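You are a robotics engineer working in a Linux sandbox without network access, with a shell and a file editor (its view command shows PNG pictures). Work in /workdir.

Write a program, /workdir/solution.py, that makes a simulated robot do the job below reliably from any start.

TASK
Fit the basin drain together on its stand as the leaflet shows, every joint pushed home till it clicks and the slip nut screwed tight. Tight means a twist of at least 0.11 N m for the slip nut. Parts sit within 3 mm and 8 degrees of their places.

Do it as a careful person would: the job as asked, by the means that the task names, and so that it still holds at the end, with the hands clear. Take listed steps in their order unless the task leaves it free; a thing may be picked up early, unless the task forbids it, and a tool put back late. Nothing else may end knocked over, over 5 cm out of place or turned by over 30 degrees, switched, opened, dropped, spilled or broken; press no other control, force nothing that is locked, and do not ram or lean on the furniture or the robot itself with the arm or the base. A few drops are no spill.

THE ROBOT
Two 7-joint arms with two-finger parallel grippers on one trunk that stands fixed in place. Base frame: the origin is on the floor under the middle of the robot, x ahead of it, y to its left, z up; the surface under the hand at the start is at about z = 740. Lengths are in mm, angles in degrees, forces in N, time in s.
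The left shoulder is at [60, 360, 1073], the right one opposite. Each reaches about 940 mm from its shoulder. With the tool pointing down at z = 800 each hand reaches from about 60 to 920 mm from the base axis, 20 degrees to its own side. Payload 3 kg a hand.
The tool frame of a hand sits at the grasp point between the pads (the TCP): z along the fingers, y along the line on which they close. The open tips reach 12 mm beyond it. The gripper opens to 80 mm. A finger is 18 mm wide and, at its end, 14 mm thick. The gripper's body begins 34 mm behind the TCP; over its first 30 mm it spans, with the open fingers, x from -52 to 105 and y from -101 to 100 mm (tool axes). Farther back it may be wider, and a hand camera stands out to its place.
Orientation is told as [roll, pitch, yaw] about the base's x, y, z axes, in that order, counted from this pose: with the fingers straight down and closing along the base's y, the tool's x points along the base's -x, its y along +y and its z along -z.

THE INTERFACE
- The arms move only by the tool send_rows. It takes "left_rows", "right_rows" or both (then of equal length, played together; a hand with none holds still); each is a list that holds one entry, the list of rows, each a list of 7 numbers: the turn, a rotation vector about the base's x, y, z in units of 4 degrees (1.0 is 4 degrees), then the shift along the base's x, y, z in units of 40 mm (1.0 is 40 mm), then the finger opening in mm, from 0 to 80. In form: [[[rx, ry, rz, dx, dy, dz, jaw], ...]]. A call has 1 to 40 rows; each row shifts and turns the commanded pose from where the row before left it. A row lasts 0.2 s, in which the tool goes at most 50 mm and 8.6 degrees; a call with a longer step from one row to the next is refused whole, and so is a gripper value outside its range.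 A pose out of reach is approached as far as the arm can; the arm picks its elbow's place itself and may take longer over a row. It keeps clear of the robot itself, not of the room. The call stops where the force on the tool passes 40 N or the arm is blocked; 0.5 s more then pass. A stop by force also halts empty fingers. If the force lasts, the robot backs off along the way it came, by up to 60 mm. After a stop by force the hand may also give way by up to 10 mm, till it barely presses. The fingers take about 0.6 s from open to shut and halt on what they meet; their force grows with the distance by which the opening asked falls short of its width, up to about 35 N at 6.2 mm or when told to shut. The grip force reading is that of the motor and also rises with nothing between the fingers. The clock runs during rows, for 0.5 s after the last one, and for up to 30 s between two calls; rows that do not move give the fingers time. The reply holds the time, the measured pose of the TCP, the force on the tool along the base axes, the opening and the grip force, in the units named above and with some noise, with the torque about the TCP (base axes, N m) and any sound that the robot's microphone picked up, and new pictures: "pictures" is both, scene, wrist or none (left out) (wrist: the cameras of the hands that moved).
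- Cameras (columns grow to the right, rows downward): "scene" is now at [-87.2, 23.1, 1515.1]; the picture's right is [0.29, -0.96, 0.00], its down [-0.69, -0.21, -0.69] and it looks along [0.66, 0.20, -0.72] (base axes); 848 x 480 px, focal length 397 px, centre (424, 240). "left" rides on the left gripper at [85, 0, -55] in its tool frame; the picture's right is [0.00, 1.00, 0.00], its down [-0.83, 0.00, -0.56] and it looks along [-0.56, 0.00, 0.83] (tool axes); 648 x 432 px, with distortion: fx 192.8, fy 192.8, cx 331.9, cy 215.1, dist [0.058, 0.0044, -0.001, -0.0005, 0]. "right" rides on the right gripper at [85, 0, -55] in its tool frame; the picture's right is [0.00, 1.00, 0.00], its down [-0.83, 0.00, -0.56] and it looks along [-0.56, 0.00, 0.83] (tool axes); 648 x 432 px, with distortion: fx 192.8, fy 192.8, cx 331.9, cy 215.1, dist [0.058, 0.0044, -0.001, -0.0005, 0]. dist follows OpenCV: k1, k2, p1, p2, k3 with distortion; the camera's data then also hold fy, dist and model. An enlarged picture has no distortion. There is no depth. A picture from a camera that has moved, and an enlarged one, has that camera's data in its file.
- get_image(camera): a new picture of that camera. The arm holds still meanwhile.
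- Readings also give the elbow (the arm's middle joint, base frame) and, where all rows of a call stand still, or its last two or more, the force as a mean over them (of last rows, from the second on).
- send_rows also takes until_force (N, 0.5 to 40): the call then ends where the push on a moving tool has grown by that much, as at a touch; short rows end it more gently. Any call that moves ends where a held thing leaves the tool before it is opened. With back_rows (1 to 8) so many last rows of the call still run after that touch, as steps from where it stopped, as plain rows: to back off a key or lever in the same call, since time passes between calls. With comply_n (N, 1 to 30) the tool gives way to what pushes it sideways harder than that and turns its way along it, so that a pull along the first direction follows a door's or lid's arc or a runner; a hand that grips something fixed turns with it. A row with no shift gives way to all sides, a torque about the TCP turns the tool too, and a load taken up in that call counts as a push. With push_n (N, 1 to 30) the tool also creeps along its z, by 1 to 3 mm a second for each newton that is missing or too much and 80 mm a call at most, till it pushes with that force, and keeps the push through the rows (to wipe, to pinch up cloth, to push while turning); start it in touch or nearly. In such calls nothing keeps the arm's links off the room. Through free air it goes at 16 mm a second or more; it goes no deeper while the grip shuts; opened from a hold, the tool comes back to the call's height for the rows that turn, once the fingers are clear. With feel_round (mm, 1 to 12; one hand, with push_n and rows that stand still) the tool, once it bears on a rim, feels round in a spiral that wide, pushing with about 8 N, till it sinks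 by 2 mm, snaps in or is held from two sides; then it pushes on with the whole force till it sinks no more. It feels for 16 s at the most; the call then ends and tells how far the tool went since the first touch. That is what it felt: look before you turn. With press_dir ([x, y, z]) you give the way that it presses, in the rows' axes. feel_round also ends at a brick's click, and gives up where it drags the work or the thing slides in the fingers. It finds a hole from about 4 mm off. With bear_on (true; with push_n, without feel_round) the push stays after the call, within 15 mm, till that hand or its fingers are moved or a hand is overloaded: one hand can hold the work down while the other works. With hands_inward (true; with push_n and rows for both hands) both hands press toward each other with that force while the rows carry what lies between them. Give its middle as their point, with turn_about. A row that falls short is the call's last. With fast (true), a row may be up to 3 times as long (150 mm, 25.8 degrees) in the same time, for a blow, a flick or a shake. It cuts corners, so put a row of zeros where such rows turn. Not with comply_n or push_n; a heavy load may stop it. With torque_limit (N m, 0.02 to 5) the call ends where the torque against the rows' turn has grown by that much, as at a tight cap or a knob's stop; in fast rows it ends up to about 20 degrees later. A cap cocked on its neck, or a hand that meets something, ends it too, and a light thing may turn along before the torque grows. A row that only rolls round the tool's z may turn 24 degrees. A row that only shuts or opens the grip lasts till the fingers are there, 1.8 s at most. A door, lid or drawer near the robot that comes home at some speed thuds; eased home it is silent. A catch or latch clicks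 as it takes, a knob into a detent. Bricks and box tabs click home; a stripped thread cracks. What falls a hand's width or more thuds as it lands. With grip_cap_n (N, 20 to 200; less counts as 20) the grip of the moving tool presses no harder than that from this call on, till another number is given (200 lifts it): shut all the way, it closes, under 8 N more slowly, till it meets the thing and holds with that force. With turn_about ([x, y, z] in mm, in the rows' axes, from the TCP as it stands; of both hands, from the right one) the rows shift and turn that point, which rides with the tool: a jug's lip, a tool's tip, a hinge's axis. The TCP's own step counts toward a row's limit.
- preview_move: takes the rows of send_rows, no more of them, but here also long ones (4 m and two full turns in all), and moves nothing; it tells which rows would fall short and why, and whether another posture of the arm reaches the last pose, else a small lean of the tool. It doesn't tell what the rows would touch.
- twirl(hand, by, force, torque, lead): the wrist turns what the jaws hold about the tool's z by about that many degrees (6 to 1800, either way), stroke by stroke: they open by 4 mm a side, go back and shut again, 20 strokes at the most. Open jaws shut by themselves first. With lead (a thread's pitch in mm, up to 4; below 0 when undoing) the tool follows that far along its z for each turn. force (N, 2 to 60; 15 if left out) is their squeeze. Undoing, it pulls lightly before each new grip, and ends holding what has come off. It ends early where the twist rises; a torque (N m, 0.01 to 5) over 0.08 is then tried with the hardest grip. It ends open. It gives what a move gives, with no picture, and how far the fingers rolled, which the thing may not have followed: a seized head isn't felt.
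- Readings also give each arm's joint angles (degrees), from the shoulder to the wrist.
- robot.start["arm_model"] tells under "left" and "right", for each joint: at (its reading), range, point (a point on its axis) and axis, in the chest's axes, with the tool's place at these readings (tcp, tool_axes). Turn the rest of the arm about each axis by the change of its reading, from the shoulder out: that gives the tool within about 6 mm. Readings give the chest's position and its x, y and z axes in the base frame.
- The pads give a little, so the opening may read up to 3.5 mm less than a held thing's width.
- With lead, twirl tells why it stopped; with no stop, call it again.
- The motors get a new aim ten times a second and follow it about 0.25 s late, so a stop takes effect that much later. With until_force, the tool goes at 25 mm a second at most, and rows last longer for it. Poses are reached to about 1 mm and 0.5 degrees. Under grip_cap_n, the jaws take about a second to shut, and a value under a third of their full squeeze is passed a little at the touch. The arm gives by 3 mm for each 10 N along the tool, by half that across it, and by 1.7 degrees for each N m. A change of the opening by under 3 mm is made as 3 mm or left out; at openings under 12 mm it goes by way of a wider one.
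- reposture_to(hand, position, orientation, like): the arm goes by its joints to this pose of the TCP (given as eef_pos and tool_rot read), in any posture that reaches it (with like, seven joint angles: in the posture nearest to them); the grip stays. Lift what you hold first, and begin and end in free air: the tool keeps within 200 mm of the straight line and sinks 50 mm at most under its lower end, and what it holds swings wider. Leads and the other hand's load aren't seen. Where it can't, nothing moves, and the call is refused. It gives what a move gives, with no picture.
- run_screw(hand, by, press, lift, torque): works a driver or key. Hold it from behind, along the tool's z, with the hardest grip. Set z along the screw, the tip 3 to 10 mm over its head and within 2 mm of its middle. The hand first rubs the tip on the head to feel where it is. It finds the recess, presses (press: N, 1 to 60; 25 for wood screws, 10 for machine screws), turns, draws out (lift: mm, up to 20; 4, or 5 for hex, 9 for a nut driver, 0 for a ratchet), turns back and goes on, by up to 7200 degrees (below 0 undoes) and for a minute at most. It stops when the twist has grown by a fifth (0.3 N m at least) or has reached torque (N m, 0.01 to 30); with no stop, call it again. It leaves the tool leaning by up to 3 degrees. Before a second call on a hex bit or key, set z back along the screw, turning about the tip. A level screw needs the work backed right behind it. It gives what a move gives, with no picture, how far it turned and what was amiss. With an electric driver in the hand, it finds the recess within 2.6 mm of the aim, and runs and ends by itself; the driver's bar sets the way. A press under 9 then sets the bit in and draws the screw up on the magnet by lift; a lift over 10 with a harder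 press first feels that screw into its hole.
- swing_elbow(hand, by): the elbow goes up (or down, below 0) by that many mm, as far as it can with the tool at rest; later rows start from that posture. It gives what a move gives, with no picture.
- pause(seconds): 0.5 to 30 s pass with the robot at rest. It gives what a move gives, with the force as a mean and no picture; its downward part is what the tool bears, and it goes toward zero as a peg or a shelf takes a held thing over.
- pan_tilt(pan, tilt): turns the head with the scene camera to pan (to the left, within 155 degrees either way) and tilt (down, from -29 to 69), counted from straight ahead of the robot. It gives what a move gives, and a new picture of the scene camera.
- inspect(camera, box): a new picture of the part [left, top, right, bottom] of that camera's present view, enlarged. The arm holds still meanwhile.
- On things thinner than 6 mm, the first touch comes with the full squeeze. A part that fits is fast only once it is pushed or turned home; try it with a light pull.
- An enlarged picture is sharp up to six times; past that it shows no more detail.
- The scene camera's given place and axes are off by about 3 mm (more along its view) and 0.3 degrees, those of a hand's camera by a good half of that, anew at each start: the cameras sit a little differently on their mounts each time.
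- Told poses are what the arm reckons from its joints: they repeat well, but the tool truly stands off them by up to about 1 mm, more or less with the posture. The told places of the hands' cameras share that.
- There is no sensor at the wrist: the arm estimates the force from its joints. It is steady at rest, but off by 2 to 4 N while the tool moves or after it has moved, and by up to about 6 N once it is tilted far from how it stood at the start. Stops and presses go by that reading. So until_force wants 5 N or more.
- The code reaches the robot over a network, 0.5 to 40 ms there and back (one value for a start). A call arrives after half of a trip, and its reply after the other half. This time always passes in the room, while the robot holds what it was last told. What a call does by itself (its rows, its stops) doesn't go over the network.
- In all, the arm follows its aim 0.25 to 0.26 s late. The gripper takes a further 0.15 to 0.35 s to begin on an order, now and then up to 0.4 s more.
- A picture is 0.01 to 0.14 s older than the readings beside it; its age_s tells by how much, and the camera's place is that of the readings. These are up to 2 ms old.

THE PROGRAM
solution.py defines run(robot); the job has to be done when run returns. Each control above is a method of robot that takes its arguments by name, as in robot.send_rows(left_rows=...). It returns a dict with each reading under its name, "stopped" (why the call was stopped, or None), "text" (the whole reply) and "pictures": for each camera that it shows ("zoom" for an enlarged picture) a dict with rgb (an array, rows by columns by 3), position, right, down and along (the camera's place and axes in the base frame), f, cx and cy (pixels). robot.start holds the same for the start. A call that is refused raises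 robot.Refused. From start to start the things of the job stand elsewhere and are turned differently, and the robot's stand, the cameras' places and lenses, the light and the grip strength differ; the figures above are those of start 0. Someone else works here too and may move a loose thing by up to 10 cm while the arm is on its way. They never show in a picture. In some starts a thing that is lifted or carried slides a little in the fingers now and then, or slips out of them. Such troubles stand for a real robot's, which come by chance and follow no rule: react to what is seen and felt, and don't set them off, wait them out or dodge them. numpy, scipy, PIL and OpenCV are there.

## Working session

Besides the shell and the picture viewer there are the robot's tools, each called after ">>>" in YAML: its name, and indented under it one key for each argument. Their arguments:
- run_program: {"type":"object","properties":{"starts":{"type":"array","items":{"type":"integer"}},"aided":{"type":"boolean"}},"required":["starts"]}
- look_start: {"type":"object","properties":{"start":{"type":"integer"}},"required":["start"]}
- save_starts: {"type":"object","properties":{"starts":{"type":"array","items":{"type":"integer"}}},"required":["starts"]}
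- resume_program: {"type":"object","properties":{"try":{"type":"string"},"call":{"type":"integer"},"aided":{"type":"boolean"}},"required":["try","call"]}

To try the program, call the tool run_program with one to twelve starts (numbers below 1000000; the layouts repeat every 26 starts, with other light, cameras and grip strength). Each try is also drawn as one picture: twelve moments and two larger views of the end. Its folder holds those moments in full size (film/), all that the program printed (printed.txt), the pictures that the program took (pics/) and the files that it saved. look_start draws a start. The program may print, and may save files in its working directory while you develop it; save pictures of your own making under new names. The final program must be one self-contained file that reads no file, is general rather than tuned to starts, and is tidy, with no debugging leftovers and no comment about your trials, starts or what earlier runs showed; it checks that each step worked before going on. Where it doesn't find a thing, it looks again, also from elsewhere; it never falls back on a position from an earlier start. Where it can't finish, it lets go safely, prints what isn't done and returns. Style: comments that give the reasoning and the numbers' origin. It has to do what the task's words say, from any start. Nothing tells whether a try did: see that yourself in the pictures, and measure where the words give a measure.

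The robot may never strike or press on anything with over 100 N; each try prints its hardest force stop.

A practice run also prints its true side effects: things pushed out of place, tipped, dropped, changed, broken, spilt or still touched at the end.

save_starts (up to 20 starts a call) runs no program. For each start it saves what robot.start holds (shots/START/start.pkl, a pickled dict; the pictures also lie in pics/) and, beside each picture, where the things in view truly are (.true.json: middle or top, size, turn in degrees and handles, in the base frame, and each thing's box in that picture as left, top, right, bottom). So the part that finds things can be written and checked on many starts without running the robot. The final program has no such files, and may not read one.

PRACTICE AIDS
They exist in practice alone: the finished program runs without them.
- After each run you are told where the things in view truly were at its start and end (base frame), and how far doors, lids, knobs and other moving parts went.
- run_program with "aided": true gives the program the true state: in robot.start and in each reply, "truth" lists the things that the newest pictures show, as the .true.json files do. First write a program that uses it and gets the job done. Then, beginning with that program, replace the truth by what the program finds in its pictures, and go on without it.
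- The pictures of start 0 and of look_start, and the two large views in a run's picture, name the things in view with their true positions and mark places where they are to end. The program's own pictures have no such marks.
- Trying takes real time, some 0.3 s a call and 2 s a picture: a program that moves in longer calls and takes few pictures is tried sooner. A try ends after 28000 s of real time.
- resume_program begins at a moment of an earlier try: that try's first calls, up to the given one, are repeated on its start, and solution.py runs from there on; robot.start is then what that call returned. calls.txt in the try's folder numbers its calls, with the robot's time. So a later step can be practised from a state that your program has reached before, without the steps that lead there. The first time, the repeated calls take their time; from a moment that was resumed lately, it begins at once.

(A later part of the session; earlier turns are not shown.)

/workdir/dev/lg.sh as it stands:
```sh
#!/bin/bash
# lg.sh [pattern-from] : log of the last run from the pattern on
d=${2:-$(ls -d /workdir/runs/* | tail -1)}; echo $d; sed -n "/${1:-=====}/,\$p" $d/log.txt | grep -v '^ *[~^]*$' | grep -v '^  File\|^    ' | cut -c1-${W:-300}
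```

```bash
cd /workdir/dev; W=220 ./lg.sh ===== ../runs/022_start18 | head -130
```

```text
../runs/022_start18
===== medium pipe call 0 cpu 0
  1 repo l t2  [ 450.2  480.6 1170.3] [ 0.   0.1 -0.1] F [ 0.3 -0.6 -1. ] w79.9 dq1  
  2 repo r t4  [ 600.7 -201.7 1133.4] [-1.1 -0.5  0.2] F [-0.6 -2.3 -0.2] w79.9 dq1  
  3 repo r t6  [ 450.4 -329.5 1149.7] [ 0.  -0.2 -0.2] F [-0.5 -1.2  0.6] w79.9 dq0  
search medium pipe m0.79 [707.8 526.8 763.8] err[ 9.8  1.8 -0.2] 0.2s
search long pipe m0.80 [622.4 260.  763.8] err[ 8.4  1.  -0.2] 0.1s
search short pipe m0.82 [611.4  75.3 763.8] err[ 6.4  0.3 -0.2] 0.1s
search cap m0.88 [606.4 628.6 749.7] err[10.4  2.6 -0.3] 0.3s
search trap m0.75 [ 698.9 -128.2  768.5] err[ 4.9  1.8 -0.5] 3.4s
search stand m0.82 [735.9 180.  763.1] err[6.9 1.  0.1] 1.7s
search tee m0.81 [755.6 419.9 794.8] err[ 9.6  1.9 -0.2] 3.5s
search adapter m0.83 [577.6 483.5 762.5] err[ 9.6  2.5 -0.5] 0.6s
search leaflet m0.78 [894.1 173.6 806.9] err 0.8s
search slip nut m0.84 [604.4 365.9 747.9] err[ 8.4  1.9 -0.1] 0.6s
search tailpiece m0.59 [824.2 538.6 794.9] err[10.2  1.6 -0.1] 0.4s
survey  bias [0. 0. 0.] wall 732
plan medium pipe ('left', 'cost 1.1', 'hold', array([ 0.8,  2.9, 25. ]), 'z', array([-0.3, -1. , -0. ]), 'q', array([ -22.,   35.,    4.,  106.,   19.,   31., -157.]), None) 0.1s
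  7 send l t21  [ 450.   479.8 1170.3] [ 0.   0.1 -0.1] F [-0.2 -0.3 -0.3] w67.9  
  8 repo l t23  [ 612.8  515.8 1047.3] [  3.1  -8.1 -64.5] F [1.1 0.3 1.9] w67.9 dq3  
  9 repo l t25  [702.4 560.  848.7] [  15.     0.  -122.9] F [ 0.1 -0.2  0.1] w67.9 dq2  
search medium pipe m0.00  0.0s
TROUBLE 10 the medium pipe is not where it was
  11 repo l t28  [ 612.   517.8 1047. ] [  3.4  -7.6 -64.1] F [ 2.1 -0.4 -0.7] w67.9 dq2  
  12 repo l t30  [ 449.6  480.1 1170.3] [-0.1  0.2  0. ] F [ 2.2  0.1 -0.2] w67.9 dq1  
search medium pipe m0.77 [730.7 610.2 763.9] err[11.7  2.2 -0.1] 0.2s
survey lon 0.80 sho 0.82 cap 0.88 tra 0.75 sta 0.81 tee 0.81 ada 0.83 lea 0.77 sli 0.84 tai 0.60 bias [0. 0. 0.] wall 732
plan medium pipe ('left', 'cost 1.4', 'hold', array([-0.7,  2.8, 16.8]), 'z', array([ 0.2, -0.9, -0.3]), 'q', array([-13.,  35.,  -6., 111., -18.,  15.,  86.]), None) 0.1s
  15 repo l t34  [ 611.4  553.9 1040.6] [  1.5 -11.3  46.5] F [ 0.4 -0.7  0.9] w67.9 dq1  
  16 repo l t36  [705.3 573.2 846.2] [-15.5 -14.6  88.7] F [-0.4  1.9  0.6] w67.9 dq2  
search medium pipe m0.69 [719.3 605.6 764.1] err[ 0.3 -2.4  0.1] 0.4s
  18 send l t37  [697.5 572.8 832. ] [-15.6 -14.2  89.1] F [0.9 1.4 1. ] w67.9  
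  19 send l t40 {'until_force': 14} [717.7 589.7 767.3] [-15.5 -14.2  89. ] F [-2.  -0.9 -1.4] w67.9  medi [719, 608, 764] y-4.0 t90 | stan [729, 179, 763] y-90.0 t0
  20 send l t42  [717.5 589.2 766.8] [-15.5 -14.2  89. ] F [-1.7 -0.8 -1.1] w47.0  
  21 send l t43  [717.1 589.2 806.3] [-15.4 -14.2  89. ] F [-1.7  0.2 -1.2] w47.0  
settle medium pipe v022 e0.70 moved [ 1.  -0.7  0.3] [-0.4 -0.1  0.2] [719.9 604.9 803.9] err[-0.1 -3.1  0.9] yaw-4.6
  23 repo l t45  [ 660.3  569.5 1006.7] [-15.3 -14.3  89.2] F [ 0.7  0.5 -0.7] w47.0 dq2  
  24 repo l t47  [675.3 338.8 908.7] [33.6 12.  -3.9] F [ 1.   0.7 -0.7] w47.0 dq0  
  25 repo l t49  [616.8 141.4 900.2] [ -3.4  75.1 -93.9] F [-1.1  0.6 -1. ] w47.0 dq1  
settle stand v026 e0.64 moved [5.  3.2 1.1] [-0.2 -0.2  0.1] [729.9 178.7 764.3] err[ 0.9 -0.3  1.3] yaw-90.7
  27 send l t53  [731.9 279.3 862.7] [ -3.3  74.5 -94.1] F [ 0.6 -0.1  0.8] w47.0  
settle medium pipe v028 e0.85 moved [0.7 0.2 1. ] [-0.7  0.  -0. ] [731.6 282.  847.8] err[-0.4 -1.   2.8] yaw164.0
  29 send l t54  [731.7 278.8 847.4] [ -1.3  75.1 -92.2] F [-0.7  0.4  0.2] w47.0  
  30 send l t55  [731.7 278.9 847.6] [ -3.6  75.6 -94.3] F [-1.   0.5  0.2] w47.0  
  31 send l t56  [731.6 277.7 847.5] [ -1.4  75.1 -92.2] F [-0.9  0.3 -0.8] w46.8  
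  32 send l t57 {'until_force': 6} [730.9 278.3 840.1] [ -1.7  75.1 -92.5] F [-0.5 -0.2  0.3] w46.8 ['stopped in row 6 (left hand): FORCE'] medi [731, 282, 823] y157.0 t180 | stan [729, 179, 763] y-90.0 t0
  33 send l t60 {'push_n': 8, 'feel_round': 5} [729.8 277.7 825.8] [ -2.1  75.5 -92.8] F [-1.1  2.2  1.1] w46.8 ['the left tool went since the first touch: [-0.6, -0.3, -14.2]', 'stopped in row 5 (left hand): it sank and
  34 send l t63 {'push_n': 18} [730.4 277.6 825.3] [ -1.8  75.8 -92.4] F [-5.6  2.7 17.5] w46.8  medi [731, 281, 808] y157.0 t180 | stan [729, 179, 763] y-90.0 t0
  35 send l t65 {'push_n': 30} [730.1 277.9 823.9] [ -0.7  76.  -91.5] F [-11.6   4.2  28.7] w46.8 ['heard: snap'] medi [730, 282, 807] y157.0 t180 | stan [730, 179, 763] y-90.0 t0
  36 send l t67 {'push_n': 1} [730.  277.9 823.9] [ -0.5  75.8 -91.3] F [-1.7  2.3  0.7] w46.8  medi [730, 282, 807] y157.0 t180 | stan [730, 179, 763] y-90.0 t0
  37 send l t68  [730.  278.  823.9] [ -2.5  75.7 -93.2] F [-0.9  2.2  0.3] w62.9  
  38 send l t69  [728.8 229.2 835.5] [ -2.6  75.7 -93.3] F [0.2 1.  0.3] w62.9  
===== tee call 38 cpu 16
  39 repo l t70  [714.2 232.3 886.4] [ -2.4  75.7 -93.3] F [0.3 0.9 0.5] w62.9 dq0  
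  40 repo l t72  [ 619.6  414.4 1057.4] [ 10.9  35.2 -40.3] F [ 0.1 -1.1 -1.4] w62.9 dq1  
  41 repo l t74  [ 449.7  480.2 1170. ] [ 0.2 -0.1  0. ] F [ 1.1 -1.1 -0.6] w62.9 dq1  
survey lon 0.78 sho 0.82 cap 0.88 tra 0.75 sta 0.69 tee 0.81 ada 0.84 lea 0.77 sli 0.84 tai 0.60 bias [-6.5 -1.4  0. ] wall 731
plan tee ('left', 'cost 0.0', 'hold', array([ 0.,  0., 56.]), 'z', array([-0., -0., -1.]), 'q', array([ -4.,  30.,  -0.,  97.,  -0.,  53., -77.]), None) 0.3s
  44 send l t77  [ 450.1  480.2 1169.9] [-0.2  0.1 -0.2] F [ 0.6 -1.7 -0.3] w76.8  
  45 repo l t79  [ 610.1  464.6 1089.3] [  0.    0.3 -36.1] F [ 0.8 -0.3  0.5] w76.8 dq1  
  46 repo l t81  [732.9 412.4 935.3] [  0.1   0.3 -72.5] F [-0.1 -1.6  2. ] w76.8 dq0  
search tee m0.55 [745.3 420.7 795.6] err[-0.7  2.7  0.6] 0.9s
  48 send l t82  [727.8 416.2 921.6] [  0.1  -0.2 -72.4] F [ 0.8 -1.1  1.3] w76.8  
  49 send l t86 {'until_force': 14} [728.2 415.1 851.5] [  0.1  -0.2 -72.9] F [ 0.3 -0.4  1.7] w76.8  tee [746, 418, 795] y18.0 t0 | stan [730, 179, 763] y-90.0 t0
  50 send l t87  [728.1 414.3 851.4] [  0.1   0.3 -72.9] F [ 0.8 -0.2  1.3] w56.4  
  51 send l t89  [728.  415.1 891. ] [  0.1   0.3 -72.9] F [ 0.1 -0.5 -1.4] w56.4  
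settle tee v052 e0.69 moved [-0.7 -0.5  1.1] [-0.2 -0.1  0. ] [744.5 421.1 836.3] err[-0.5  2.1  1.3] yaw17.3
  53 repo l t90  [712.1 413.3 941.3] [  0.1   0.3 -72.9] F [ 2.1 -0.2 -1. ] w56.4 dq0  
  54 repo l t93  [ 715.1  224.3 1027. ] [  0.1   0.2 179.5] F [ 0.9 -0.3 -0.6] w56.4 dq0  
  55 repo l t94  [729.9 221.6 978. ] [  0.    0.3 179. ] F [ 0.  -1.1  0.1] w56.4 dq1  
settle stand v056 e0.66 moved [ 2.   0.5 -0.3] [ 0.  -0.6  0.3] [732.2 179.2 763.9] err[2.2 0.2 0.9] yaw-90.4
settle stand v057 e0.57 moved [-0.1  0.1 -0.6] [-0.  -0.3 -0.6] [730.9 179.3 763.4] err[0.9 0.3 0.4] yaw-91.0
  58 send l t97  [728.7 282.3 976.2] [  0.5   1.3 178.9] F [ 1.7 -0.6 -1. ] w56.4  
settle tee v059 e0.75 moved [0.6 0.4 0.3] [-0.1 -0.   0.1] [730.8 264.8 921.9] err[ 2.8 -0.2  1.9] yaw-90.9
  60 send l t98  [728.7 281.3 960.1] [  0.    1.3 178.9] F [1.2 0.2 0. ] w56.4  
  61 send l t99  [728.9 283.  961. ] [  0.    1.3 178.9] F [ 1.3  0.4 -0.3] w56.4  
  62 send l t99  [728.8 281.8 960.7] [  0.    1.3 178.9] F [ 1.6  1.  -0.7] w56.4  
  63 send l t103 {'until_force': 6} [729.4 281.6 940.7] [  0.4   1.  178.5] F [ 0.9 -1.   0.7] w56.4 ['stopped in row 13 (left hand): FORCE'] tee [729, 265, 884] y-91.0 t1 | stan [730, 179, 763] y-90.0 t0
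  64 send l t105 {'push_n': 18} [730.8 281.4 939.5] [  0.2   1.4 178.5] F [ 0.5 -0.7 16.6] w56.4  tee [729, 265, 883] y-91.0 t0 | stan [730, 179, 763] y-90.0 t0
  65 send l t107 {'push_n': 30} [731.6 281.4 937. ] [  0.3   1.9 178.5] F [-2.   0.  29.5] w56.4 ['heard: snap'] tee [730, 265, 882] y-91.0 t0 | stan [730, 179, 763] y-90.0 t0
  66 send l t109 {'push_n': 1} [728.8 281.6 937.8] [  0.3   1.2 178.5] F [ 3.3 -1.5  0.5] w56.4  tee [728, 265, 883] y-91.0 t1 | stan [729, 179, 764] y-90.0 t1
  67 send l t110  [728.5 281.5 937.7] [  0.3   0.7 178.5] F [ 0.8 -1.4 -0.3] w72.5  
  68 send l t111  [727.6 281.5 988.3] [  0.3   0.7 178.5] F [ 1.7 -1.  -0.5] w72.5  
===== long pipe call 68 cpu 19
  69 repo l t114  [ 610.   410.5 1111.9] [  0.2   0.1 -90.7] F [ 1.8 -0.2  0.7] w72.5 dq5  
  70 repo l t116  [ 449.9  480.4 1170.1] [-0.2 -0.2  0.3] F [2.  0.  0.3] w72.5 dq0  
survey lon 0.79 sho 0.82 cap 0.88 tra 0.75 sta 0.69 ada 0.84 lea 0.76 sli 0.84 tai 0.60 bias [-10.8   0.8   0. ] wall 733
plan long pipe ('right', 'cost 2.5', 'hold', array([ -0.8,   2.9, -16. ]), 'z', array([ 0.3, -1. , -0. ]), 'q', array([ 52.,  60.,  -1.,  62.,  -8.,  45., -58.]), None) 0.2s
  73 send r t120  [ 450.8 -329.3 1149.6] [-0.1 -0.1 -0.2] F [-1.7 -0.7  1.4] w67.9  
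  74 repo r t123  [ 626.6  -75.4 1093.1] [-6.3 -4.  56. ] F [-0.1  0.2  0.4] w67.9 dq1  
  75 repo r t125  [574.5 254.5 897.6] [-15.    0.5 114.1] F [-0.2  1.  -0.9] w67.9 dq1  
  76 repo r t127  [585.2 267.  849. ] [-15.    0.4 114. ] F [-0.8  1.  -2.4] w67.9 dq2  
search long pipe m0.72 [613.8 261.1 764.3] err[-0.2  2.1  0.3] 0.3s
  78 send r t128  [589.8 267.6 834.7] [-14.8  -0.1 114.9] F [ 0.8 -0.1 -1.1] w67.9  
  79 send r t131 {'until_force': 14} [605.3 274.3 766.3] [-15.2   0.1 114.9] F [-0.9  1.5 -0.6] w67.9  long [614, 259, 764] y-156.0 t90 | stan [729, 179, 763] y-90.0 t0
  80 send r t132  [606.6 275.2 767.9] [-15.2   0.1 114.9] F [-1.4  0.7 -2.2] w67.9  
  81 send r t134  [606.6 275.5 767.4] [-15.1   0.2 114.9] F [-1.1 -0.2 -0.5] w46.1  
  82 send r t135  [607.1 275.9 808.1] [-15.1   0.2 114.9] F [ 0.5 -0.7 -2. ] w46.1  
settle long pipe v083 e0.80 moved [ 1.  -0.4  0.9] [ 0.5  0.2 -0.5] [615.3 261.1 805.9] err[-0.7  2.1  1.9] yaw24.2
  84 send l t137  [ 450.3  479.9 1170.2] [-0.1 -0.1  0.2] F [ 1.6 -0.8 -0.2] w76.6  
  85 repo l t139  [ 646.3  419.6 1146.2] [-12.7  -6.  -66.6] F [ 0.8 -0.2  0.2] w76.6 dq3  
  86 repo l t141  [ 761.5  312.6 1003.7] [   0.9  -29.6 -136.6] F [-0.2  0.6  1.4] w76.6 dq2  
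settle stand v087 e0.59 moved [-0.7  1.3 -0.5] [0.2 0.3 0.5] [731.2 180.5 762.5] err[ 2.2  1.5 -0.5] yaw-90.4
  88 send l t142  [756.1 309.1 991.1] [  -0.1  -29.7 -135.2] F [ 0.6 -0.9 -0.7] w76.6  
  89 send l t146 {'until_force': 14} [732.6 283.8 929.4] [   0.4  -30.1 -135.4] F [ 0.6 -0.5  0.7] w76.6  long [616, 259, 804] y20.0 t90 | stan [729, 179, 763] y-90.0 t0
  90 send l t147  [732.4 283.8 929. ] [   0.6  -29.8 -135.6] F [ 0.9 -0.5  0.5] w55.2  
TROUBLE 90 no free way for the arm
  91 send l t149  [732.3 283.8 929. ] [   0.6  -29.8 -135.6] F [ 0.4 -0.5  0.4] w71.3  
  92 send l t151  [755.4 309.  991. ] [  -0.2  -29.7 -135.2] F [ 1.9 -0.3 -0.4] w71.3  
  93 repo l t153  [ 640.3  415.1 1135.3] [-12.6  -5.3 -66.8] F [ 2.3  0.5 -0.9] w71.3 dq2  
  94 repo l t155  [ 449.7  479.9 1170. ] [ 0.  -0.3  0.2] F [ 0.1 -0.1  1.7] w71.3 dq0  
  95 repo r t157  [ 508.7  276.1 1051.1] [-14.   -6.3 112.2] F [-0.5 -0.5 -1. ] w46.1 dq1  
  96 repo r t159  [ 351.8  180.3 1212.5] [-13.9  -9.5 111. ] F [ 1.6 -0.9 -1.5] w46.1 dq3  
  97 repo r t162  [ 450.  -329.4 1150.2] [-0.1  0.2  0. ] F [-0.8  0.5  0. ] w46.1 dq0  
survey sho 0.82 cap 0.88 tra 0.75 sta 0.70 ada 0.84 lea 0.75 sli 0.84 tai 0.61 bias [-9.2  1.   0. ] wall 733
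  100 send l t164  [ 450.2  479.6 1169.8] [ 0.  -0.2  0. ] F [ 0.5 -0.2  1.1] w76.3  
  101 repo l t166  [ 626.5  421.9 1133.2] [-11.8  -8.1 -59.1] F [ 0.6  0.8 -1.4] w76.3 dq4  
  102 repo l t168  [ 752.1  320.8 1004. ] [   0.4  -29.8 -120.6] F [ 0.  -0.8  0.5] w76.3 dq2  
settle stand v103 e0.61 moved [-0.   1.   0.4] [ 0.1 -0.1  0.1] [731.3 181.5 762.6] err[ 1.3  2.5 -0.4] yaw-90.4
  104 send l t170  [748.6 315.7 990.8] [   0.4  -29.8 -120.6] F [ 0.3 -0.1 -0.4] w76.3  
  105 send l t173 {'until_force': 14} [731.2 284.9 929.4] [   0.3  -29.8 -120.5] F [ 1.4 -1.6 -0.3] w76.3  long [616, 259, 804] y20.0 t90 | stan [730, 179, 763] y-90.0 t0
  106 send l t174  [731.7 284.7 929.6] [   0.3  -29.7 -120.5] F [ 1.8 -1.4 -0.1] w56.6  
  107 repo r t176  [ 696.6 -149.  1170.1] [-21.6  -8.6  43. ] F [-0.8 -0.2 -1.7] w46.1 dq6  
  108 repo r t178  [ 755.3  168.6 1067.4] [-45.2   1.   89.7] F [-2.8 -1.1 -2.2] w46.1 dq1  
settle stand v109 e0.67 moved [-2.7  1.1  0.1] [-0.3  0.5 -0.1] [728.5 182.7 763.3] err[-1.5  3.7  0.3] yaw-90.5
  110 send r t183  [727.1 168.  890. ] [-45.7   1.   89.6] F [ 1.7 -0.6 -2.2] w46.1  
settle long pipe v111 e0.81 moved [ 0.2 -0.4  0.3] [-0.2 -0.   0.2] [729.4 150.7 889.2] err[-0.6  1.7  1.2] yaw-0.3
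  112 send r t184  [725.9 183.6 889. ] [-45.6   1.   89.6] F [ 2.3 -0.8 -2.1] w46.1  
  113 send r t184  [725.9 184.5 889.8] [-45.6   1.   89.6] F [ 1.4 -1.4 -2.9] w46.1  
  114 send r t185  [727.1 183.4 890.8] [-45.6   1.   89.6] F [-0.1  0.9 -2.3] w46.1  
```

```bash
cd /workdir/dev; W=220 ./lg.sh "===== tee" ../runs/022_start4 | head -50
```

```text
../runs/022_start4
===== tee call 34 cpu 14
  35 repo l t60  [713.6 225.7 882.2] [  2.2  76.3 -99.9] F [ 1.4  0.3 -2.3] w63.2 dq0  
  36 repo l t62  [ 610.   416.8 1048.3] [ 14.8  35.  -41.1] F [ 0.6 -0.7 -1.3] w63.2 dq1  
  37 repo l t64  [ 449.9  480.7 1169.9] [ 0.  -0.1 -0.1] F [ 0.   0.3 -1. ] w63.2 dq1  
search tailpiece m0.00  0.3s
survey lon 0.81 sho 0.78 cap 0.86 tra 0.74 sta 0.67 tee 0.80 ada 0.82 lea 0.76 sli 0.85 tai 0.36 bias [-0.7 -1.7  0. ] wall 726
plan tee ('left', 'cost 6.2', 'hold', array([53.5,  2.5,  6.5]), 'z', array([-0.5, -0.8,  0.2]), 'q', array([-22.,  57.,   6.,  70.,  36.,  45.,  62.]), array([702.9, 523.8, 768.3])) 1.7s
  40 send l t69  [ 450.2  480.4 1169.9] [ 0.   0.  -0.2] F [-0.3  0.1 -0.8] w76.2  
  41 repo l t71  [ 692.1  504.3 1072.9] [-16.7   4.   46.6] F [-0.5 -0.2  1.3] w76.2 dq3  
  42 repo l t73  [833.6 547.6 841.9] [-16.9  29.  101. ] F [-1.7  0.6  1.1] w76.2 dq1  
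search tee m0.76 [871.3 477.1 771.1] err[-0.7  1.1  3.1] 1.1s
  44 send l t75  [838.9 541.6 832.3] [-17.6  29.  100.1] F [-1.4  0.1  2.5] w76.2  
  45 send l t78 {'until_force': 14} [865.8 512.6 772.7] [-17.5  29.1 100.2] F [-1.6 -0.3  1.1] w76.2  tee [872, 476, 768] y109.0 t90 | stan [744, 172, 763] y-88.0 t0
  46 send l t80  [865.7 512.7 772.2] [-17.5  29.  100.2] F [-1.8 -0.3  0.8] w55.1  
  47 send l t81  [865.8 512.7 811.8] [-17.4  29.  100.2] F [-1.   1.  -0.5] w55.1  
settle tee v048 e0.83 moved [-0.3 -0.4  1.5] [0.4 0.2 0.3] [871.  476.7 812.3] err[-1.   0.7  4.3] yaw109.2
TROUBLE 48 no place to put the tee down
  49 repo l t83  [ 721.1  486.7 1133.8] [-18.3   3.5  44.1] F [-1.6  0.1 -1.5] w55.1 dq2  
  50 repo l t85  [ 418.6  470.4 1280.1] [-0.3  0.1  0.2] F [-0.4 -0.2 -0.7] w55.1 dq1  
  51 repo l t86  [ 450.   479.7 1170.2] [-0.2  0.   0.2] F [ 0.1 -0.5 -0.5] w55.1 dq2  
search tailpiece m0.42 [763.5 447.1 794.9] err[-1.5 -0.9 -0.1] 0.3s
survey lon 0.81 sho 0.78 cap 0.87 tra 0.74 sta 0.68 ada 0.83 lea 0.77 sli 0.85 tai 0.43 bias [-0.5 -1.7  0. ] wall 726
TROUBLE 53 no place to put the tee down
search tailpiece m0.43 [763.4 447.  794.9] err[-1.6 -1.  -0.1] 0.3s
survey lon 0.81 sho 0.78 cap 0.87 tra 0.74 sta 0.67 ada 0.83 lea 0.78 sli 0.86 tai 0.42 bias [-0.5 -1.7  0. ] wall 726
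TROUBLE 55 no place to put the tee down
search tailpiece m0.42 [763.4 446.9 794.9] err[-1.6 -1.1 -0.1] 0.3s
survey lon 0.82 sho 0.78 cap 0.87 tra 0.74 sta 0.68 ada 0.83 lea 0.78 sli 0.86 tai 0.42 bias [-0.5 -1.7  0. ] wall 726
TROUBLE 57 no place to put the tee down
search tailpiece m0.42 [763.4 447.  794.9] err[-1.6 -1.  -0.1] 0.3s
survey lon 0.82 sho 0.78 cap 0.87 tra 0.74 sta 0.67 ada 0.83 lea 0.78 sli 0.86 tai 0.42 bias [-0.5 -1.7  0. ] wall 726
TROUBLE 59 no place to put the tee down
search tailpiece m0.42 [763.4 447.  794.9] err[-1.6 -1.  -0.1] 0.3s
survey lon 0.82 sho 0.79 cap 0.87 tra 0.74 sta 0.67 ada 0.83 lea 0.78 sli 0.86 tai 0.42 bias [-0.5 -1.7  0. ] wall 726
TROUBLE 61 no place to put the tee down
search tailpiece m0.42 [763.4 446.9 794.9] err[-1.6 -1.1 -0.1] 0.3s
survey lon 0.82 sho 0.79 cap 0.88 tra 0.74 sta 0.67 ada 0.83 lea 0.78 sli 0.86 tai 0.42 bias [-0.5 -1.7  0. ] wall 726
TROUBLE 63 no place to put the tee down
search tailpiece m0.42 [763.4 446.9 794.9] err[-1.6 -1.1 -0.1] 0.3s
survey lon 0.82 sho 0.79 cap 0.88 tra 0.75 sta 0.67 ada 0.83 lea 0.78 sli 0.86 tai 0.42 bias [-0.5 -1.7  0. ] wall 726
TROUBLE 65 no place to put the tee down
===== end call 65 cpu 23
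search tailpiece m0.42 [763.4 447.  794.9] err[-1.6 -1.  -0.1] 0.3s
survey lon 0.82 sho 0.79 cap 0.87 tra 0.74 sta 0.67 ada 0.83 lea 0.78 sli 0.86 tai 0.43 bias [-0.5 -1.7  0. ] wall 726
TROUBLE 67 no place to put the tee down
search tailpiece m0.42 [763.4 447.  794.9] err[-1.6 -1.  -0.1] 0.3s
survey lon 0.82 sho 0.80 cap 0.88 tra 0.74 sta 0.67 ada 0.83 lea 0.78 sli 0.86 tai 0.42 bias [-0.5 -1.7  0. ] wall 726
TROUBLE 69 no place to put the tee down
cpu 25
```

View /workdir/runs/022_start18/film.png

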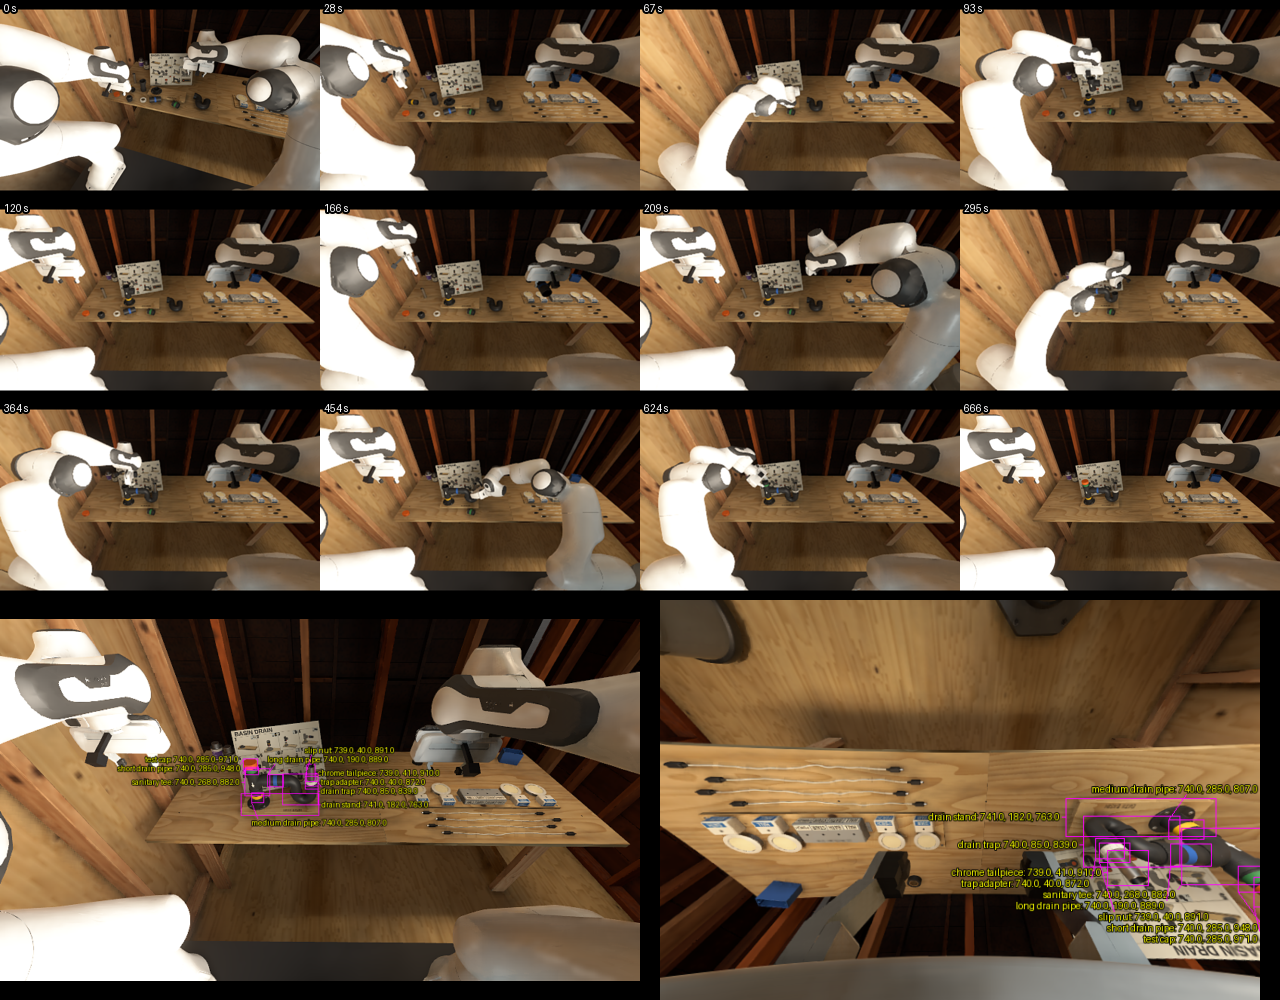

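```bash
cd /workdir/dev; W=200 ./lg.sh ===== ../runs/022_start18 | tail -n +131 | grep -v ' repo ' | head -150
```

```text
  115 send r t187 {'until_force': 6} [726.2 191.2 890.5] [-45.6   1.   89.6] F [ 1.5 -0.7 -2.2] w46.1 ['stopped in row 6 (right hand): FORCE'] long [729, 173, 888] y178.0 t91 | stan [730, 179, 763] y-
  116 send r t190 {'push_n': 8, 'feel_round': 5} [726.2 207.2 891.2] [-45.5   0.4  89.2] F [ 1.6 -1.7 -2.2] w46.1 ['the right tool went since the first touch: [-0.2, 15.7, 0.5]', 'stopped in row 5 (ri
  117 send r t192 {'push_n': 18} [728.4 213.1 891.3] [-45.5   0.5  89. ] F [ -5.7 -17.    1.4] w46.1  long [731, 194, 889] y179.0 t90 | stan [732, 187, 763] y-90.0 t0
  118 send r t194 {'push_n': 30} [730.7 223.3 891.7] [-45.5   1.1  88.7] F [ -3.6 -24.3   3.9] w46.1 ['heard: snap'] long [733, 204, 889] y-180.0 t90 | stan [735, 196, 764] y-89.0 t0
  119 send r t196 {'push_n': 1} [727.8 213.5 891.2] [-45.5   1.   88.6] F [ 2.  -3.2  0.9] w46.1  long [730, 194, 889] y180.0 t90 | stan [732, 186, 763] y-90.0 t0
  120 send r t198  [728.  212.9 891.4] [-45.4   1.   88.5] F [-1.2  0.3 -1.2] w62.2  
  121 send r t199  [690.8 218.1 926.6] [-45.5   0.5  89. ] F [ 0.  -0.5 -1.5] w62.2  
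  122 send l t201  [732.4 288.4 929.8] [   0.2  -29.5 -120.2] F [ 0.8  1.2 -0.3] w72.7  
  123 send l t203  [744.7 306.9 973.1] [   0.2  -29.5 -120.2] F [ 1.9 -0.5  0.2] w72.7  
===== trap call 123 cpu 23
survey sho 0.83 cap 0.89 tra 0.76 sta 0.69 ada 0.83 lea 0.75 sli 0.85 tai 0.62 bias [-9.2  1.   0. ] wall 733
plan trap ('right', 'cost 1.5', 'hold', array([ 9. , -4. ,  0.5]), 'z', array([-0. ,  1. , -0.1]), 'q', array([ 21.,  57.,   1.,  60.,   4.,  69., -64.]), None) 0.4s
  130 send r t216  [ 450.4 -329.3 1150.3] [ 0.  -0.1  0. ] F [ 1.8  0.  -0.5] w76.1  
search trap m0.62 [ 695.5 -127.4  769.8] err[1.5 2.6 0.8] 1.0s
  134 send r t222  [761.4 -71.8 844.1] [ 7.1 -0.1 83.2] F [ 0.1 -0.3  0.2] w76.1  
  135 send r t225 {'until_force': 14} [752.2 -70.6 772.7] [ 7.7  0.  83.7] F [-0.1 -2.6  0.9] w76.1  trap [694, -130, 769] y174.0 t90 | stan [731, 184, 763] y-90.0 t0
  136 send r t226  [752.9 -70.6 773.4] [ 7.7  0.  83.7] F [ 1.5 -1.6 -0.8] w76.1  
  137 send r t228  [753.  -69.9 773.6] [ 7.6 -0.1 83.8] F [ 0.9 -1.  -0.5] w55.9  
  138 send r t229  [752.7 -69.9 813.6] [ 7.7  0.2 83.7] F [-0.8  0.4 -3.3] w55.9  
settle trap v139 e0.86 moved [ 1.7 -0.4  0.5] [ 0.3  0.1 -0.4] [ 696.4 -127.4  810.5] err[1.4 1.6 1.5] yaw-96.8
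  140 send l t231  [ 450.4  479.6 1170. ] [-0.2  0.2  0.1] F [-0.9 -0.3 -0.8] w76.8  
settle stand v143 e0.61 moved [-0.4 -1.2  0.8] [ 0.3  0.  -0.4] [727.5 181.4 763.6] err[-3.5 -2.6  0.6] yaw-90.9
  144 send l t237  [ 730.1  282.7 1000.9] [-0.1  0.1 43.9] F [-0.7  0.4 -0.8] w76.8  
  145 send l t240 {'until_force': 14} [729.5 284.4 931.6] [-0.2  0.  43.9] F [ 1.  -0.7  0.5] w76.8  trap [695, -129, 809] y173.0 t90 | stan [731, 184, 763] y-90.0 t0
  146 send l t242  [729.8 284.6 931.5] [ 0.1 -0.2 44. ] F [ 0.7 -0.9  0.5] w54.7  
settle stand v151 e0.69 moved [0.3 4.3 1.7] [ 0.1 -0.1  0.4] [728.6 185.7 765.1] err[-2.4  1.7  2.1] yaw-90.4
  152 send r t251  [724.7 113.1 890.1] [-83.    0.4  89.5] F [ 2.9  0.4 -2.1] w55.9  
settle trap v153 e0.81 moved [ 0.6 -0.3 -0. ] [ 0.1 -0.1 -0. ] [728.7  49.2 840.8] err[-1.3  2.2  1.8] yaw-90.3
  154 send r t252  [724.4 129.1 889.6] [-82.9   0.3  89.4] F [ 0.5  0.8 -3.8] w55.9  
  155 send r t255 {'until_force': 6} [724.9 151.3 889.8] [-82.5   0.5  89.3] F [-0.8 -0.2 -2.1] w55.9 ['stopped in row 14 (right hand): FORCE'] trap [729, 63, 838] y17.0 t90 | stan [731, 184, 763] y-9
  156 send r t257 {'push_n': 18} [726.6 158.7 890. ] [-82.6   0.5  89.1] F [ -3.9 -14.8  -2.5] w55.9 ['heard: snap'] trap [732, 93, 839] y-1.0 t90 | stan [733, 190, 763] y-89.0 t0
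  157 send r t259 {'push_n': 1} [725.8 157.6 889.9] [-82.5   0.4  89.1] F [ 1.1 -2.  -2.1] w55.9  trap [731, 92, 839] y14.0 t90 | stan [732, 189, 763] y-89.0 t0
  158 send r t260  [724.5 159.9 889.6] [-82.5   0.4  89.1] F [ 1.3  0.2 -2. ] w72.0  
  159 send r t262  [674.6 159.6 896.5] [-82.6   0.4  89.1] F [-0.2  0.9 -1.1] w72.0  
  160 send l t263  [729.8 287.8 931.4] [ 0.1 -0.2 44.3] F [ 0.5 -0.6 -0.5] w70.8  
  161 send l t264  [729.5 284.5 980.8] [ 0.2 -0.2 44.3] F [ 1.3 -2.3 -1.1] w70.8  
===== adapter call 161 cpu 29
survey sho 0.83 cap 0.89 sta 0.67 ada 0.84 lea 0.66 sli 0.84 tai 0.61 bias [-2.4  0.8  0. ] wall 733
plan adapter ('left', 'cost 0.4', 'hold', array([-0., -0., 37.]), 'z', array([ 0.,  0., -1.]), 'q', array([-14.,  17.,   0., 131.,   0.,  32.,  61.]), None) 0.2s
  170 send l t278  [ 449.6  479.6 1169.9] [-0.2  0.   0. ] F [ 0.7 -0.5  0. ] w74.9  
search adapter m0.81 [568.1 478.6 763.1] err[ 0.1 -2.4  0.1] 0.3s
  173 send l t282  [567.7 478.8 848.3] [ 0.1 -0.1 74.8] F [ 1.6 -1.3  0.6] w74.9  
  174 send l t285 {'until_force': 14} [568.  478.5 777.8] [ 0.1 -0.1 75.3] F [ 0.5 -0.2  0.1] w74.9  adap [568, 481, 763] y135.0 t0 | stan [732, 187, 763] y-90.0 t0
  175 send l t287  [568.  478.6 777.9] [ 0.1 -0.1 75.3] F [ 0.3 -0.3  0. ] w54.0  
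  176 send l t288  [568.7 478.2 817. ] [ 0.2  0.  75.3] F [ 0.4 -0.7 -0.9] w54.0  
settle adapter v177 e0.76 moved [ 0.6 -0.4  1.6] [0.3 0.1 0. ] [569.5 477.6 803.8] err[ 0.5 -3.4  1.8] yaw0.1
settle stand v181 e0.60 moved [ 1.  -1.  -1.9] [ 0.1 -0.8  0.6] [730.4 184.6 763.1] err[-1.6 -2.4  0.1] yaw-89.8
  182 send l t296  [728.2  44.7 924.3] [-0.5 -0.4 59.8] F [ 0.1 -0.8 -0.4] w54.0  
settle adapter v183 e0.76 moved [-0.6 -0.5 -0.3] [-0.4  0.4 -0. ] [728.5  43.7 910.9] err[-1.5 -3.3  0.9] yaw-15.4
  184 send l t297  [727.9  45.1 908.7] [-0.9 -0.7 59.8] F [-0.1 -1.1 -0.2] w54.0  
  185 send l t298  [728.2  43.8 908.8] [-0.7 -1.1 59.8] F [ 0.5 -0.5 -0.5] w54.0  
  186 send l t299  [728.7  44.1 908.4] [-1.1 -1.4 59.8] F [ 1.  -1.6 -1.4] w54.0  
  187 send l t302 {'until_force': 6} [728.5  43.8 888.1] [-0.7 -1.1 59.8] F [0.2 0.6 2. ] w54.0 ['stopped in row 13 (left hand): FORCE'] adap [731, 46, 894] y119.0 t2 | stan [732, 187, 763] y-90.0 t0
  188 send l t304 {'push_n': 18} [728.8  43.1 885.8] [-0.3 -1.2 59.8] F [-3.9  1.4 16.3] w54.0 ['heard: snap'] adap [730, 45, 872] y119.0 t0 | stan [732, 187, 763] y-90.0 t0
  189 send l t306 {'push_n': 1} [728.4  43.2 886.2] [-0.4 -1.1 59.7] F [ 2.6 -1.2  0.8] w54.0  adap [730, 45, 872] y119.0 t0 | stan [732, 187, 764] y-90.0 t0
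  190 send l t307  [728.1  44.2 886.6] [-0.8 -1.  59.7] F [ 0.9  1.3 -0.2] w69.8  
  191 send l t308  [727.7  44.1 936.7] [-0.8 -1.  59.7] F [ 0.8  1.  -0.4] w69.8  
===== tailpiece call 191 cpu 31
survey sho 0.83 cap 0.89 sta 0.67 lea 0.66 sli 0.85 tai 0.62 bias [-9.5 -5.   0. ] wall 727
plan tailpiece ('left', 'cost 0.0', 'hold', array([ 0.,  0., 43.]), 'z', array([-0., -0., -1.]), 'q', array([ -13.,   52.,   -0.,   61.,   -0.,   67., -178.]), None) 0.2s
  196 send l t315  [ 450.3  480.4 1170.3] [-0.1  0.2  0.1] F [ 1.2  0.1 -0.5] w51.8  
search tailpiece m0.48 [815.9 537.1 794.8] err[ 1.9  0.1 -0.2] 0.1s
  200 send l t321  [815.4 537.2 907.8] [  -0.1    0.2 -165.3] F [ 0.2 -0.3  0.9] w51.8  
  201 send l t325 {'until_force': 14} [816.  537.6 838. ] [  -0.1    0.1 -165.3] F [ 0.  -0.6  1. ] w51.8  tail [814, 537, 795] y-96.0 t0 | stan [732, 187, 763] y-90.0 t0
  202 send l t326  [816.2 537.4 837.6] [   0.2   -0.3 -165.2] F [-0.4 -0.7  1.6] w31.7  
  203 send l t328  [816.  537.2 876.9] [   0.2   -0.4 -165.2] F [-0.2 -1.6  0.1] w31.7  
settle tailpiece v204 e0.75 moved [0.  0.3 1.4] [-0.2  0.3 -0. ] [815.7 537.2 835.5] err[1.7 0.2 1.5] yaw-0.3
settle stand v208 e0.62 moved [ 5.  -0.2  1.6] [-0.4  0.8 -0.6] [734.6 184.6 765.4] err[ 2.6 -2.4  2.4] yaw-90.4
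  209 send l t334  [ 733.9   45.2 1014.4] [  0.2   0.1 165.2] F [ 0.2 -1.5  0.8] w31.7  
settle tailpiece v210 e0.76 moved [ 0.4  0.3 -0.1] [-0.1 -0.  -0. ] [734.4  45.6 972.9] err[ 2.4 -0.4  0.9] yaw-29.9
  211 send l t335  [ 733.3   44.1 1001.1] [  0.2   0.1 165.2] F [ 0.9 -1.2  1.6] w31.7  
  212 send l t341 {'until_force': 6} [733.2  43.9 952.8] [ -0.2  -0.4 165.2] F [ 0.7 -1.2  2.3] w31.4  tail [731, 45, 910] y-125.0 t1 | stan [732, 187, 763] y-90.0 t0
  213 send l t342  [733.4  44.  951.7] [ -0.2  -0.4 165.2] F [ 0.4 -1.5  1. ] w47.5  
  214 send l t343  [ 733.2   44.2 1002.3] [ -0.2  -0.4 165.2] F [ 1.4 -0.2 -0.3] w47.5  
===== slip nut call 214 cpu 33
survey sho 0.83 cap 0.89 sta 0.68 lea 0.62 sli 0.84 bias [-8.9 -1.8  0. ] wall 730
plan slip nut ('left', 'cost 0.2', 'hold', array([-0., -0., 18.]), 'z', array([ 0.,  0., -1.]), 'q', array([ -0.,  20.,   0., 130.,   0.,  30.,  14.]), None) 0.2s
  219 send l t350  [ 449.8  480.3 1169.7] [ 0.1 -0.1  0. ] F [ 0.1 -0.3 -0.9] w73.4  
search slip nut m0.84 [594.  363.3 748.2] err[-2.  -0.7  0.2] 0.2s
  222 send l t354  [593.4 363.5 828.4] [-0.1 -0.3 14.7] F [ 0.5 -0.9  0.6] w73.4  
  223 send l t357 {'until_force': 14} [594.3 363.6 758.3] [ 0.   0.2 15.2] F [ 0.3 -0.7  0.1] w73.4  slip [596, 364, 748] y-86.0 t0 | stan [732, 187, 763] y-90.0 t0
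  224 send l t358  [594.2 363.4 758.3] [ 0.   0.2 15.2] F [ 0.4 -0.9  0. ] w51.4  
  225 send l t360  [594.2 363.6 798.1] [ 0.   0.3 15.2] F [ 0.5  0.5 -0.5] w51.4  
settle slip nut v226 e0.79 moved [-0.7 -0.5  1.6] [0.1 0.4 0. ] [593.3 363.  789.6] err[-2.7 -1.  41.6] yaw0.0
settle stand v231 e0.63 moved [1.  0.7 0.3] [ 0.2 -0.4 -0.2] [735.1 185.2 765.4] err[ 3.1 -1.8  2.4] yaw-90.6
  232 send l t370  [ 730.7   44.4 1005.3] [ -0.2   0.  164.9] F [0.1 0.  0.6] w51.4  
settle slip nut v233 e0.88 moved [ 0.8 -0.2  0.3] [-0.2  0.  -0. ] [732.5  44.4 997.1] err[ 136.5 -319.6  249.1] yaw149.7
  234 send l t371  [730.2  44.5 989.6] [ -0.8   0.3 164.9] F [ 0.  -0.1  0.2] w51.4  
  235 send l t372  [730.3  44.5 989.4] [ -0.2  -0.1 164.9] F [-0.3 -0.4  0.5] w51.4  
  236 send l t372  [730.4  44.2 990.4] [ -0.8   0.3 164.9] F [ 0.5 -0.3  0.4] w51.4  
  237 send l t378 {'until_force': 6} [730.4  44.7 944.3] [ -0.3   0.4 164.9] F [ 0.8 -0.5  1.9] w51.4  slip [730, 46, 934] y64.0 t0 | stan [732, 187, 763] y-90.0 t0
  238 send l t379  [730.5  44.4 943.9] [ -0.2   0.1 164.9] F [0.8 0.1 1.2] w67.2  
  239 send l t380  [730.4  44.7 993.5] [ -0.2   0.1 164.9] F [ 0.4 -1.2 -0.2] w67.2  
===== tighten call 239 cpu 36
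survey sho 0.83 cap 0.89 sta 0.67 lea 0.67 bias [-10.4  -2.7   0. ] wall 729
strokes ('right', 60, array([-0.3,  0.8, -0.4]), array([ 7., 63.,  9., 52., 56., 87., 65.])) 2.1s
  244 send r t389  [ 450.5 -330.2 1149.9] [-0.1 -0.1  0. ] F [-0.3  0.2  1. ] w72.0  
settle stand v247 e0.63 moved [ 4.4  1.7 -2.6] [-0.3 -0.4  0.5] [730.8 185.7 763.1] err[-1.2 -1.3  0.1] yaw-90.0
settle slip nut v247 e0.73 moved [-0.4 -0.2  0. ] [-0. -0. -0.] [729.   45.1 897.7] err[ -1.   -0.9 -36.3] yaw-90.0
settle slip nut v247 e0.73 moved [-0.4 -0.1  3.2] [-0. -0. -0.] [729.   45.2 897.6] err[ -1.   -0.8 -36.4] yaw-90.0
settle slip nut v247 e0.73 moved [-0.4 -0.1  6.4] [-0. -0. -0.] [729.   45.2 897.6] err[ -1.   -0.8 -36.4] yaw-90.0
nut down 0.0
  248 send r t395  [756.3 -20.7 935.1] [  0.3  66.  -67.4] F [-0.4 -0.9  2.1] w72.0  
  249 send r t399 {'until_force': 14} [731.2  41.4 907.4] [  0.7  65.9 -66.4] F [1.7 0.4 0.6] w72.0  slip [730, 46, 934] y64.0 t0 | stan [732, 187, 763] y-90.0 t0
  250 send r t400  [732.6  39.1 907.4] [ -0.4  66.1 -68. ] F [ 0.7  2.  -0.9] w72.0  
  251 send r t401  [732.9  38.2 906.2] [ -0.9  65.8 -68.4] F [-0.5  0.8  0.7] w50.9  
  252 send r t404 {'torque_limit': 0.4} [726.   39.1 906. ] [  -0.7   65.9 -128.3] F [-1.4  0.9  0.7] w50.9  slip [731, 45, 898] y5.0 t0 | stan [733, 187, 764] y-89.0 t0
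  253 send r t405  [726.   39.2 907.1] [  -0.6   65.9 -128.2] F [ 0.2  0.7 -2.3] w63.8  
  254 send r t408  [732.2  39.7 905.5] [ -0.6  65.8 -68. ] F [-0.8  0.4  1.5] w63.8  
  255 send r t410  [733.   39.9 905.8] [ -0.6  65.9 -68.2] F [ 1.5  1.5 -0.5] w51.1  
  256 send r t412 {'torque_limit': 0.4} [726.3  40.4 905. ] [  -0.4   66.2 -128.1] F [0.9 1.8 0.4] w50.9  slip [731, 45, 897] y-56.0 t0 | stan [733, 187, 763] y-89.0 t0
  257 send r t413  [726.4  40.5 906.3] [  -0.4   66.2 -128.1] F [ 1.4  2.  -2. ] w64.1  
  258 send r t416  [731.2  39.8 905.7] [  0.2  65.6 -66.8] F [0.1 1.6 0.2] w64.1  
  259 send r t418  [731.8  40.  906.2] [  0.2  65.7 -67.1] F [ 1.6  2.1 -0.7] w51.1  
  260 send r t421 {'torque_limit': 0.4} [725.7  40.5 905.4] [  -0.3   66.  -127.4] F [ 1.7  1.5 -0.2] w51.1  slip [730, 45, 897] y-116.0 t0 | stan [732, 186, 763] y-90.0 t0
  261 send r t422  [725.2  40.8 905.4] [  -0.4   65.9 -127.5] F [ 0.1  0.8 -2. ] w64.3  
  262 send r t424  [730.6  39.  905.1] [  0.3  65.9 -67.1] F [0.7 1.3 0.6] w64.3  
  263 send r t426  [731.9  38.5 905.8] [  0.2  65.9 -67.4] F [ 1.5  1.1 -0.7] w50.9  
  264 send r t428 {'torque_limit': 0.4} [725.   39.3 905.5] [   0.    66.  -127.6] F [0.9 1.2 0. ] w50.9  slip [730, 45, 896] y-175.0 t0 | stan [732, 186, 763] y-90.0 t0
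  265 send r t430  [725.1  39.3 905.6] [   0.    66.  -127.6] F [ 1.5  0.8 -0.1] w63.8  
  266 send r t432  [731.6  40.6 905.8] [  0.4  65.9 -67. ] F [-1.2  0.3 -0.9] w63.8  
  267 send r t434  [731.4  40.4 905.9] [  0.4  66.  -67.1] F [-0.9  0.3  0.1] w50.9  
  268 send r t437 {'torque_limit': 0.4} [725.6  40.7 905.2] [   0.2   66.1 -127.4] F [ 0.8  0.2 -1.3] w50.9  slip [729, 44, 896] y125.0 t0 | stan [732, 186, 763] y-90.0 t0
  269 send r t438  [725.5  40.8 905.2] [   0.4   66.1 -127.3] F [ 0.5  0.2 -0.9] w64.1  
  270 send r t441  [731.   39.2 906.2] [ -0.4  65.7 -67.5] F [-0.4  2.2  2.6] w64.1  
  271 send r t443  [731.6  38.5 905.9] [  0.   65.9 -67.2] F [0.6 2.3 1.8] w50.9  
  272 send r t446 {'torque_limit': 0.4} [725.1  39.5 905.2] [   0.1   65.9 -127.2] F [-0.1  0.7  0.3] w50.9  slip [730, 44, 896] y65.0 t0 | stan [732, 186, 763] y-90.0 t0
  273 send r t447  [725.2  39.5 905.8] [   0.3   65.9 -127. ] F [-0.2  1.   0.5] w63.8  
  274 send r t449  [731.3  39.6 905. ] [ -0.2  65.7 -67.7] F [-1.7  0.1  1.2] w63.8  
  275 send r t451  [731.5  39.7 904.7] [  0.   65.8 -67.7] F [-1.2  0.5  0.1] w50.9  
  276 send r t454 {'torque_limit': 0.4} [725.6  40.2 904.1] [   0.2   65.9 -127.5] F [ 2.8  1.8 -0.3] w50.9  slip [730, 44, 895] y5.0 t0 | stan [732, 186, 763] y-90.0 t0
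  277 send r t454  [724.8  40.9 904.5] [   0.2   65.9 -127.5] F [0.1 2.2 1.1] w63.8  
  278 send r t457  [732.7  38.6 905. ] [ -0.1  66.  -67.3] F [ 0.  -0.6  1. ] w63.8  
  279 send r t459  [732.2  38.5 904.8] [ -0.5  66.1 -68. ] F [-1.1 -0.1  0. ] w51.1  
  280 send r t462 {'torque_limit': 0.4} [726.1  39.6 904.2] [  -0.6   65.8 -128. ] F [ 2.7  1.5 -2.2] w50.9  slip [731, 44, 895] y-56.0 t0 | stan [733, 186, 763] y-90.0 t0
  281 send r t463  [726.1  39.5 904.8] [  -0.6   65.8 -128. ] F [ 1.1  1.6 -1.8] w64.1  
  282 send r t466  [731.2  39.6 903.5] [  0.2  66.1 -67.1] F [0.5 0.3 0.5] w64.1  
  283 send r t467  [732.3  39.8 903.4] [ -0.1  66.  -67.4] F [ 0.   1.6 -1. ] w51.1  
  284 send r t470 {'torque_limit': 0.4} [727.4  39.1 903.2] [  -0.3   66.3 -106.3] F [ 0.4  2.2 -0.5] w51.1 ['stopped in row 7 (right hand): the torque grew by the amount asked'] slip [730, 44, 895] y
  285 send r t472  [727.4  39.2 903.3] [  -0.2   66.3 -106.3] F [ 0.5  2.5 -0.5] w64.3  
  286 send r t474  [731.1  40.  903.1] [  0.   65.8 -67.1] F [0.9 0.8 0. ] w64.3  
  287 send r t475  [731.3  39.7 903.5] [ -0.2  65.9 -67.5] F [-0.8  1.7  0.9] w52.3  
  288 send r t478 {'torque_limit': 0.4} [725.6  40.2 903. ] [  -0.6   66.  -127.8] F [ 0.8  2.8 -0.4] w52.3  slip [730, 44, 894] y-154.0 t0 | stan [732, 186, 763] y-90.0 t0
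  289 send r t479  [725.5  40.3 903. ] [  -0.5   66.  -127.6] F [-1.2  1.6 -0.7] w64.3  
  290 send r t481  [730.8  39.4 903.2] [  0.6  65.7 -67.1] F [ 0.3 -0.8  0. ] w64.3  
  291 send r t483  [731.3  39.5 903.3] [  0.5  66.1 -67.2] F [-1.   0.2 -0.3] w52.3  
  292 send r t486 {'torque_limit': 0.4} [725.6  40.2 902.7] [  -0.1   66.  -127.9] F [ 2.1  1.7 -0.3] w52.3  slip [729, 44, 894] y145.0 t0 | stan [732, 186, 763] y-90.0 t0
  293 send r t487  [725.4  40.5 903. ] [  -0.1   66.  -127.9] F [ 0.   1.3 -2.4] w64.3  
  294 send r t490  [731.5  39.9 902.8] [ -0.2  65.9 -67.7] F [ 0.1  1.3 -0.6] w64.3  
  295 send r t492  [731.4  39.3 903.3] [  0.   65.9 -67.6] F [ 0.   1.7 -0.9] w52.3  
```

```bash
cd /workdir/runs/022_start4; ls | head -40; python3 -c "
from PIL import Image
import glob
f=sorted(glob.glob('v*.jpg'))
im=Image.open(f[0]); print(im.size); im.crop((0,0,900,im.height)).save('/workdir/dev/m.png')"
```

```text
calls.txt
film
film.png
log.txt
pics
printed.txt
solution.py
state_0.pkl
state_34.pkl
v005.jpg
v007.jpg
v010.jpg
v015.jpg
v020.jpg
v024.jpg
v026.jpg
v039.jpg
v043.jpg
v048.jpg
v053.jpg
v055.jpg
v057.jpg
v059.jpg
v061.jpg
v063.jpg
v065.jpg
v067.jpg
v069.jpg
(1456, 480)
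```

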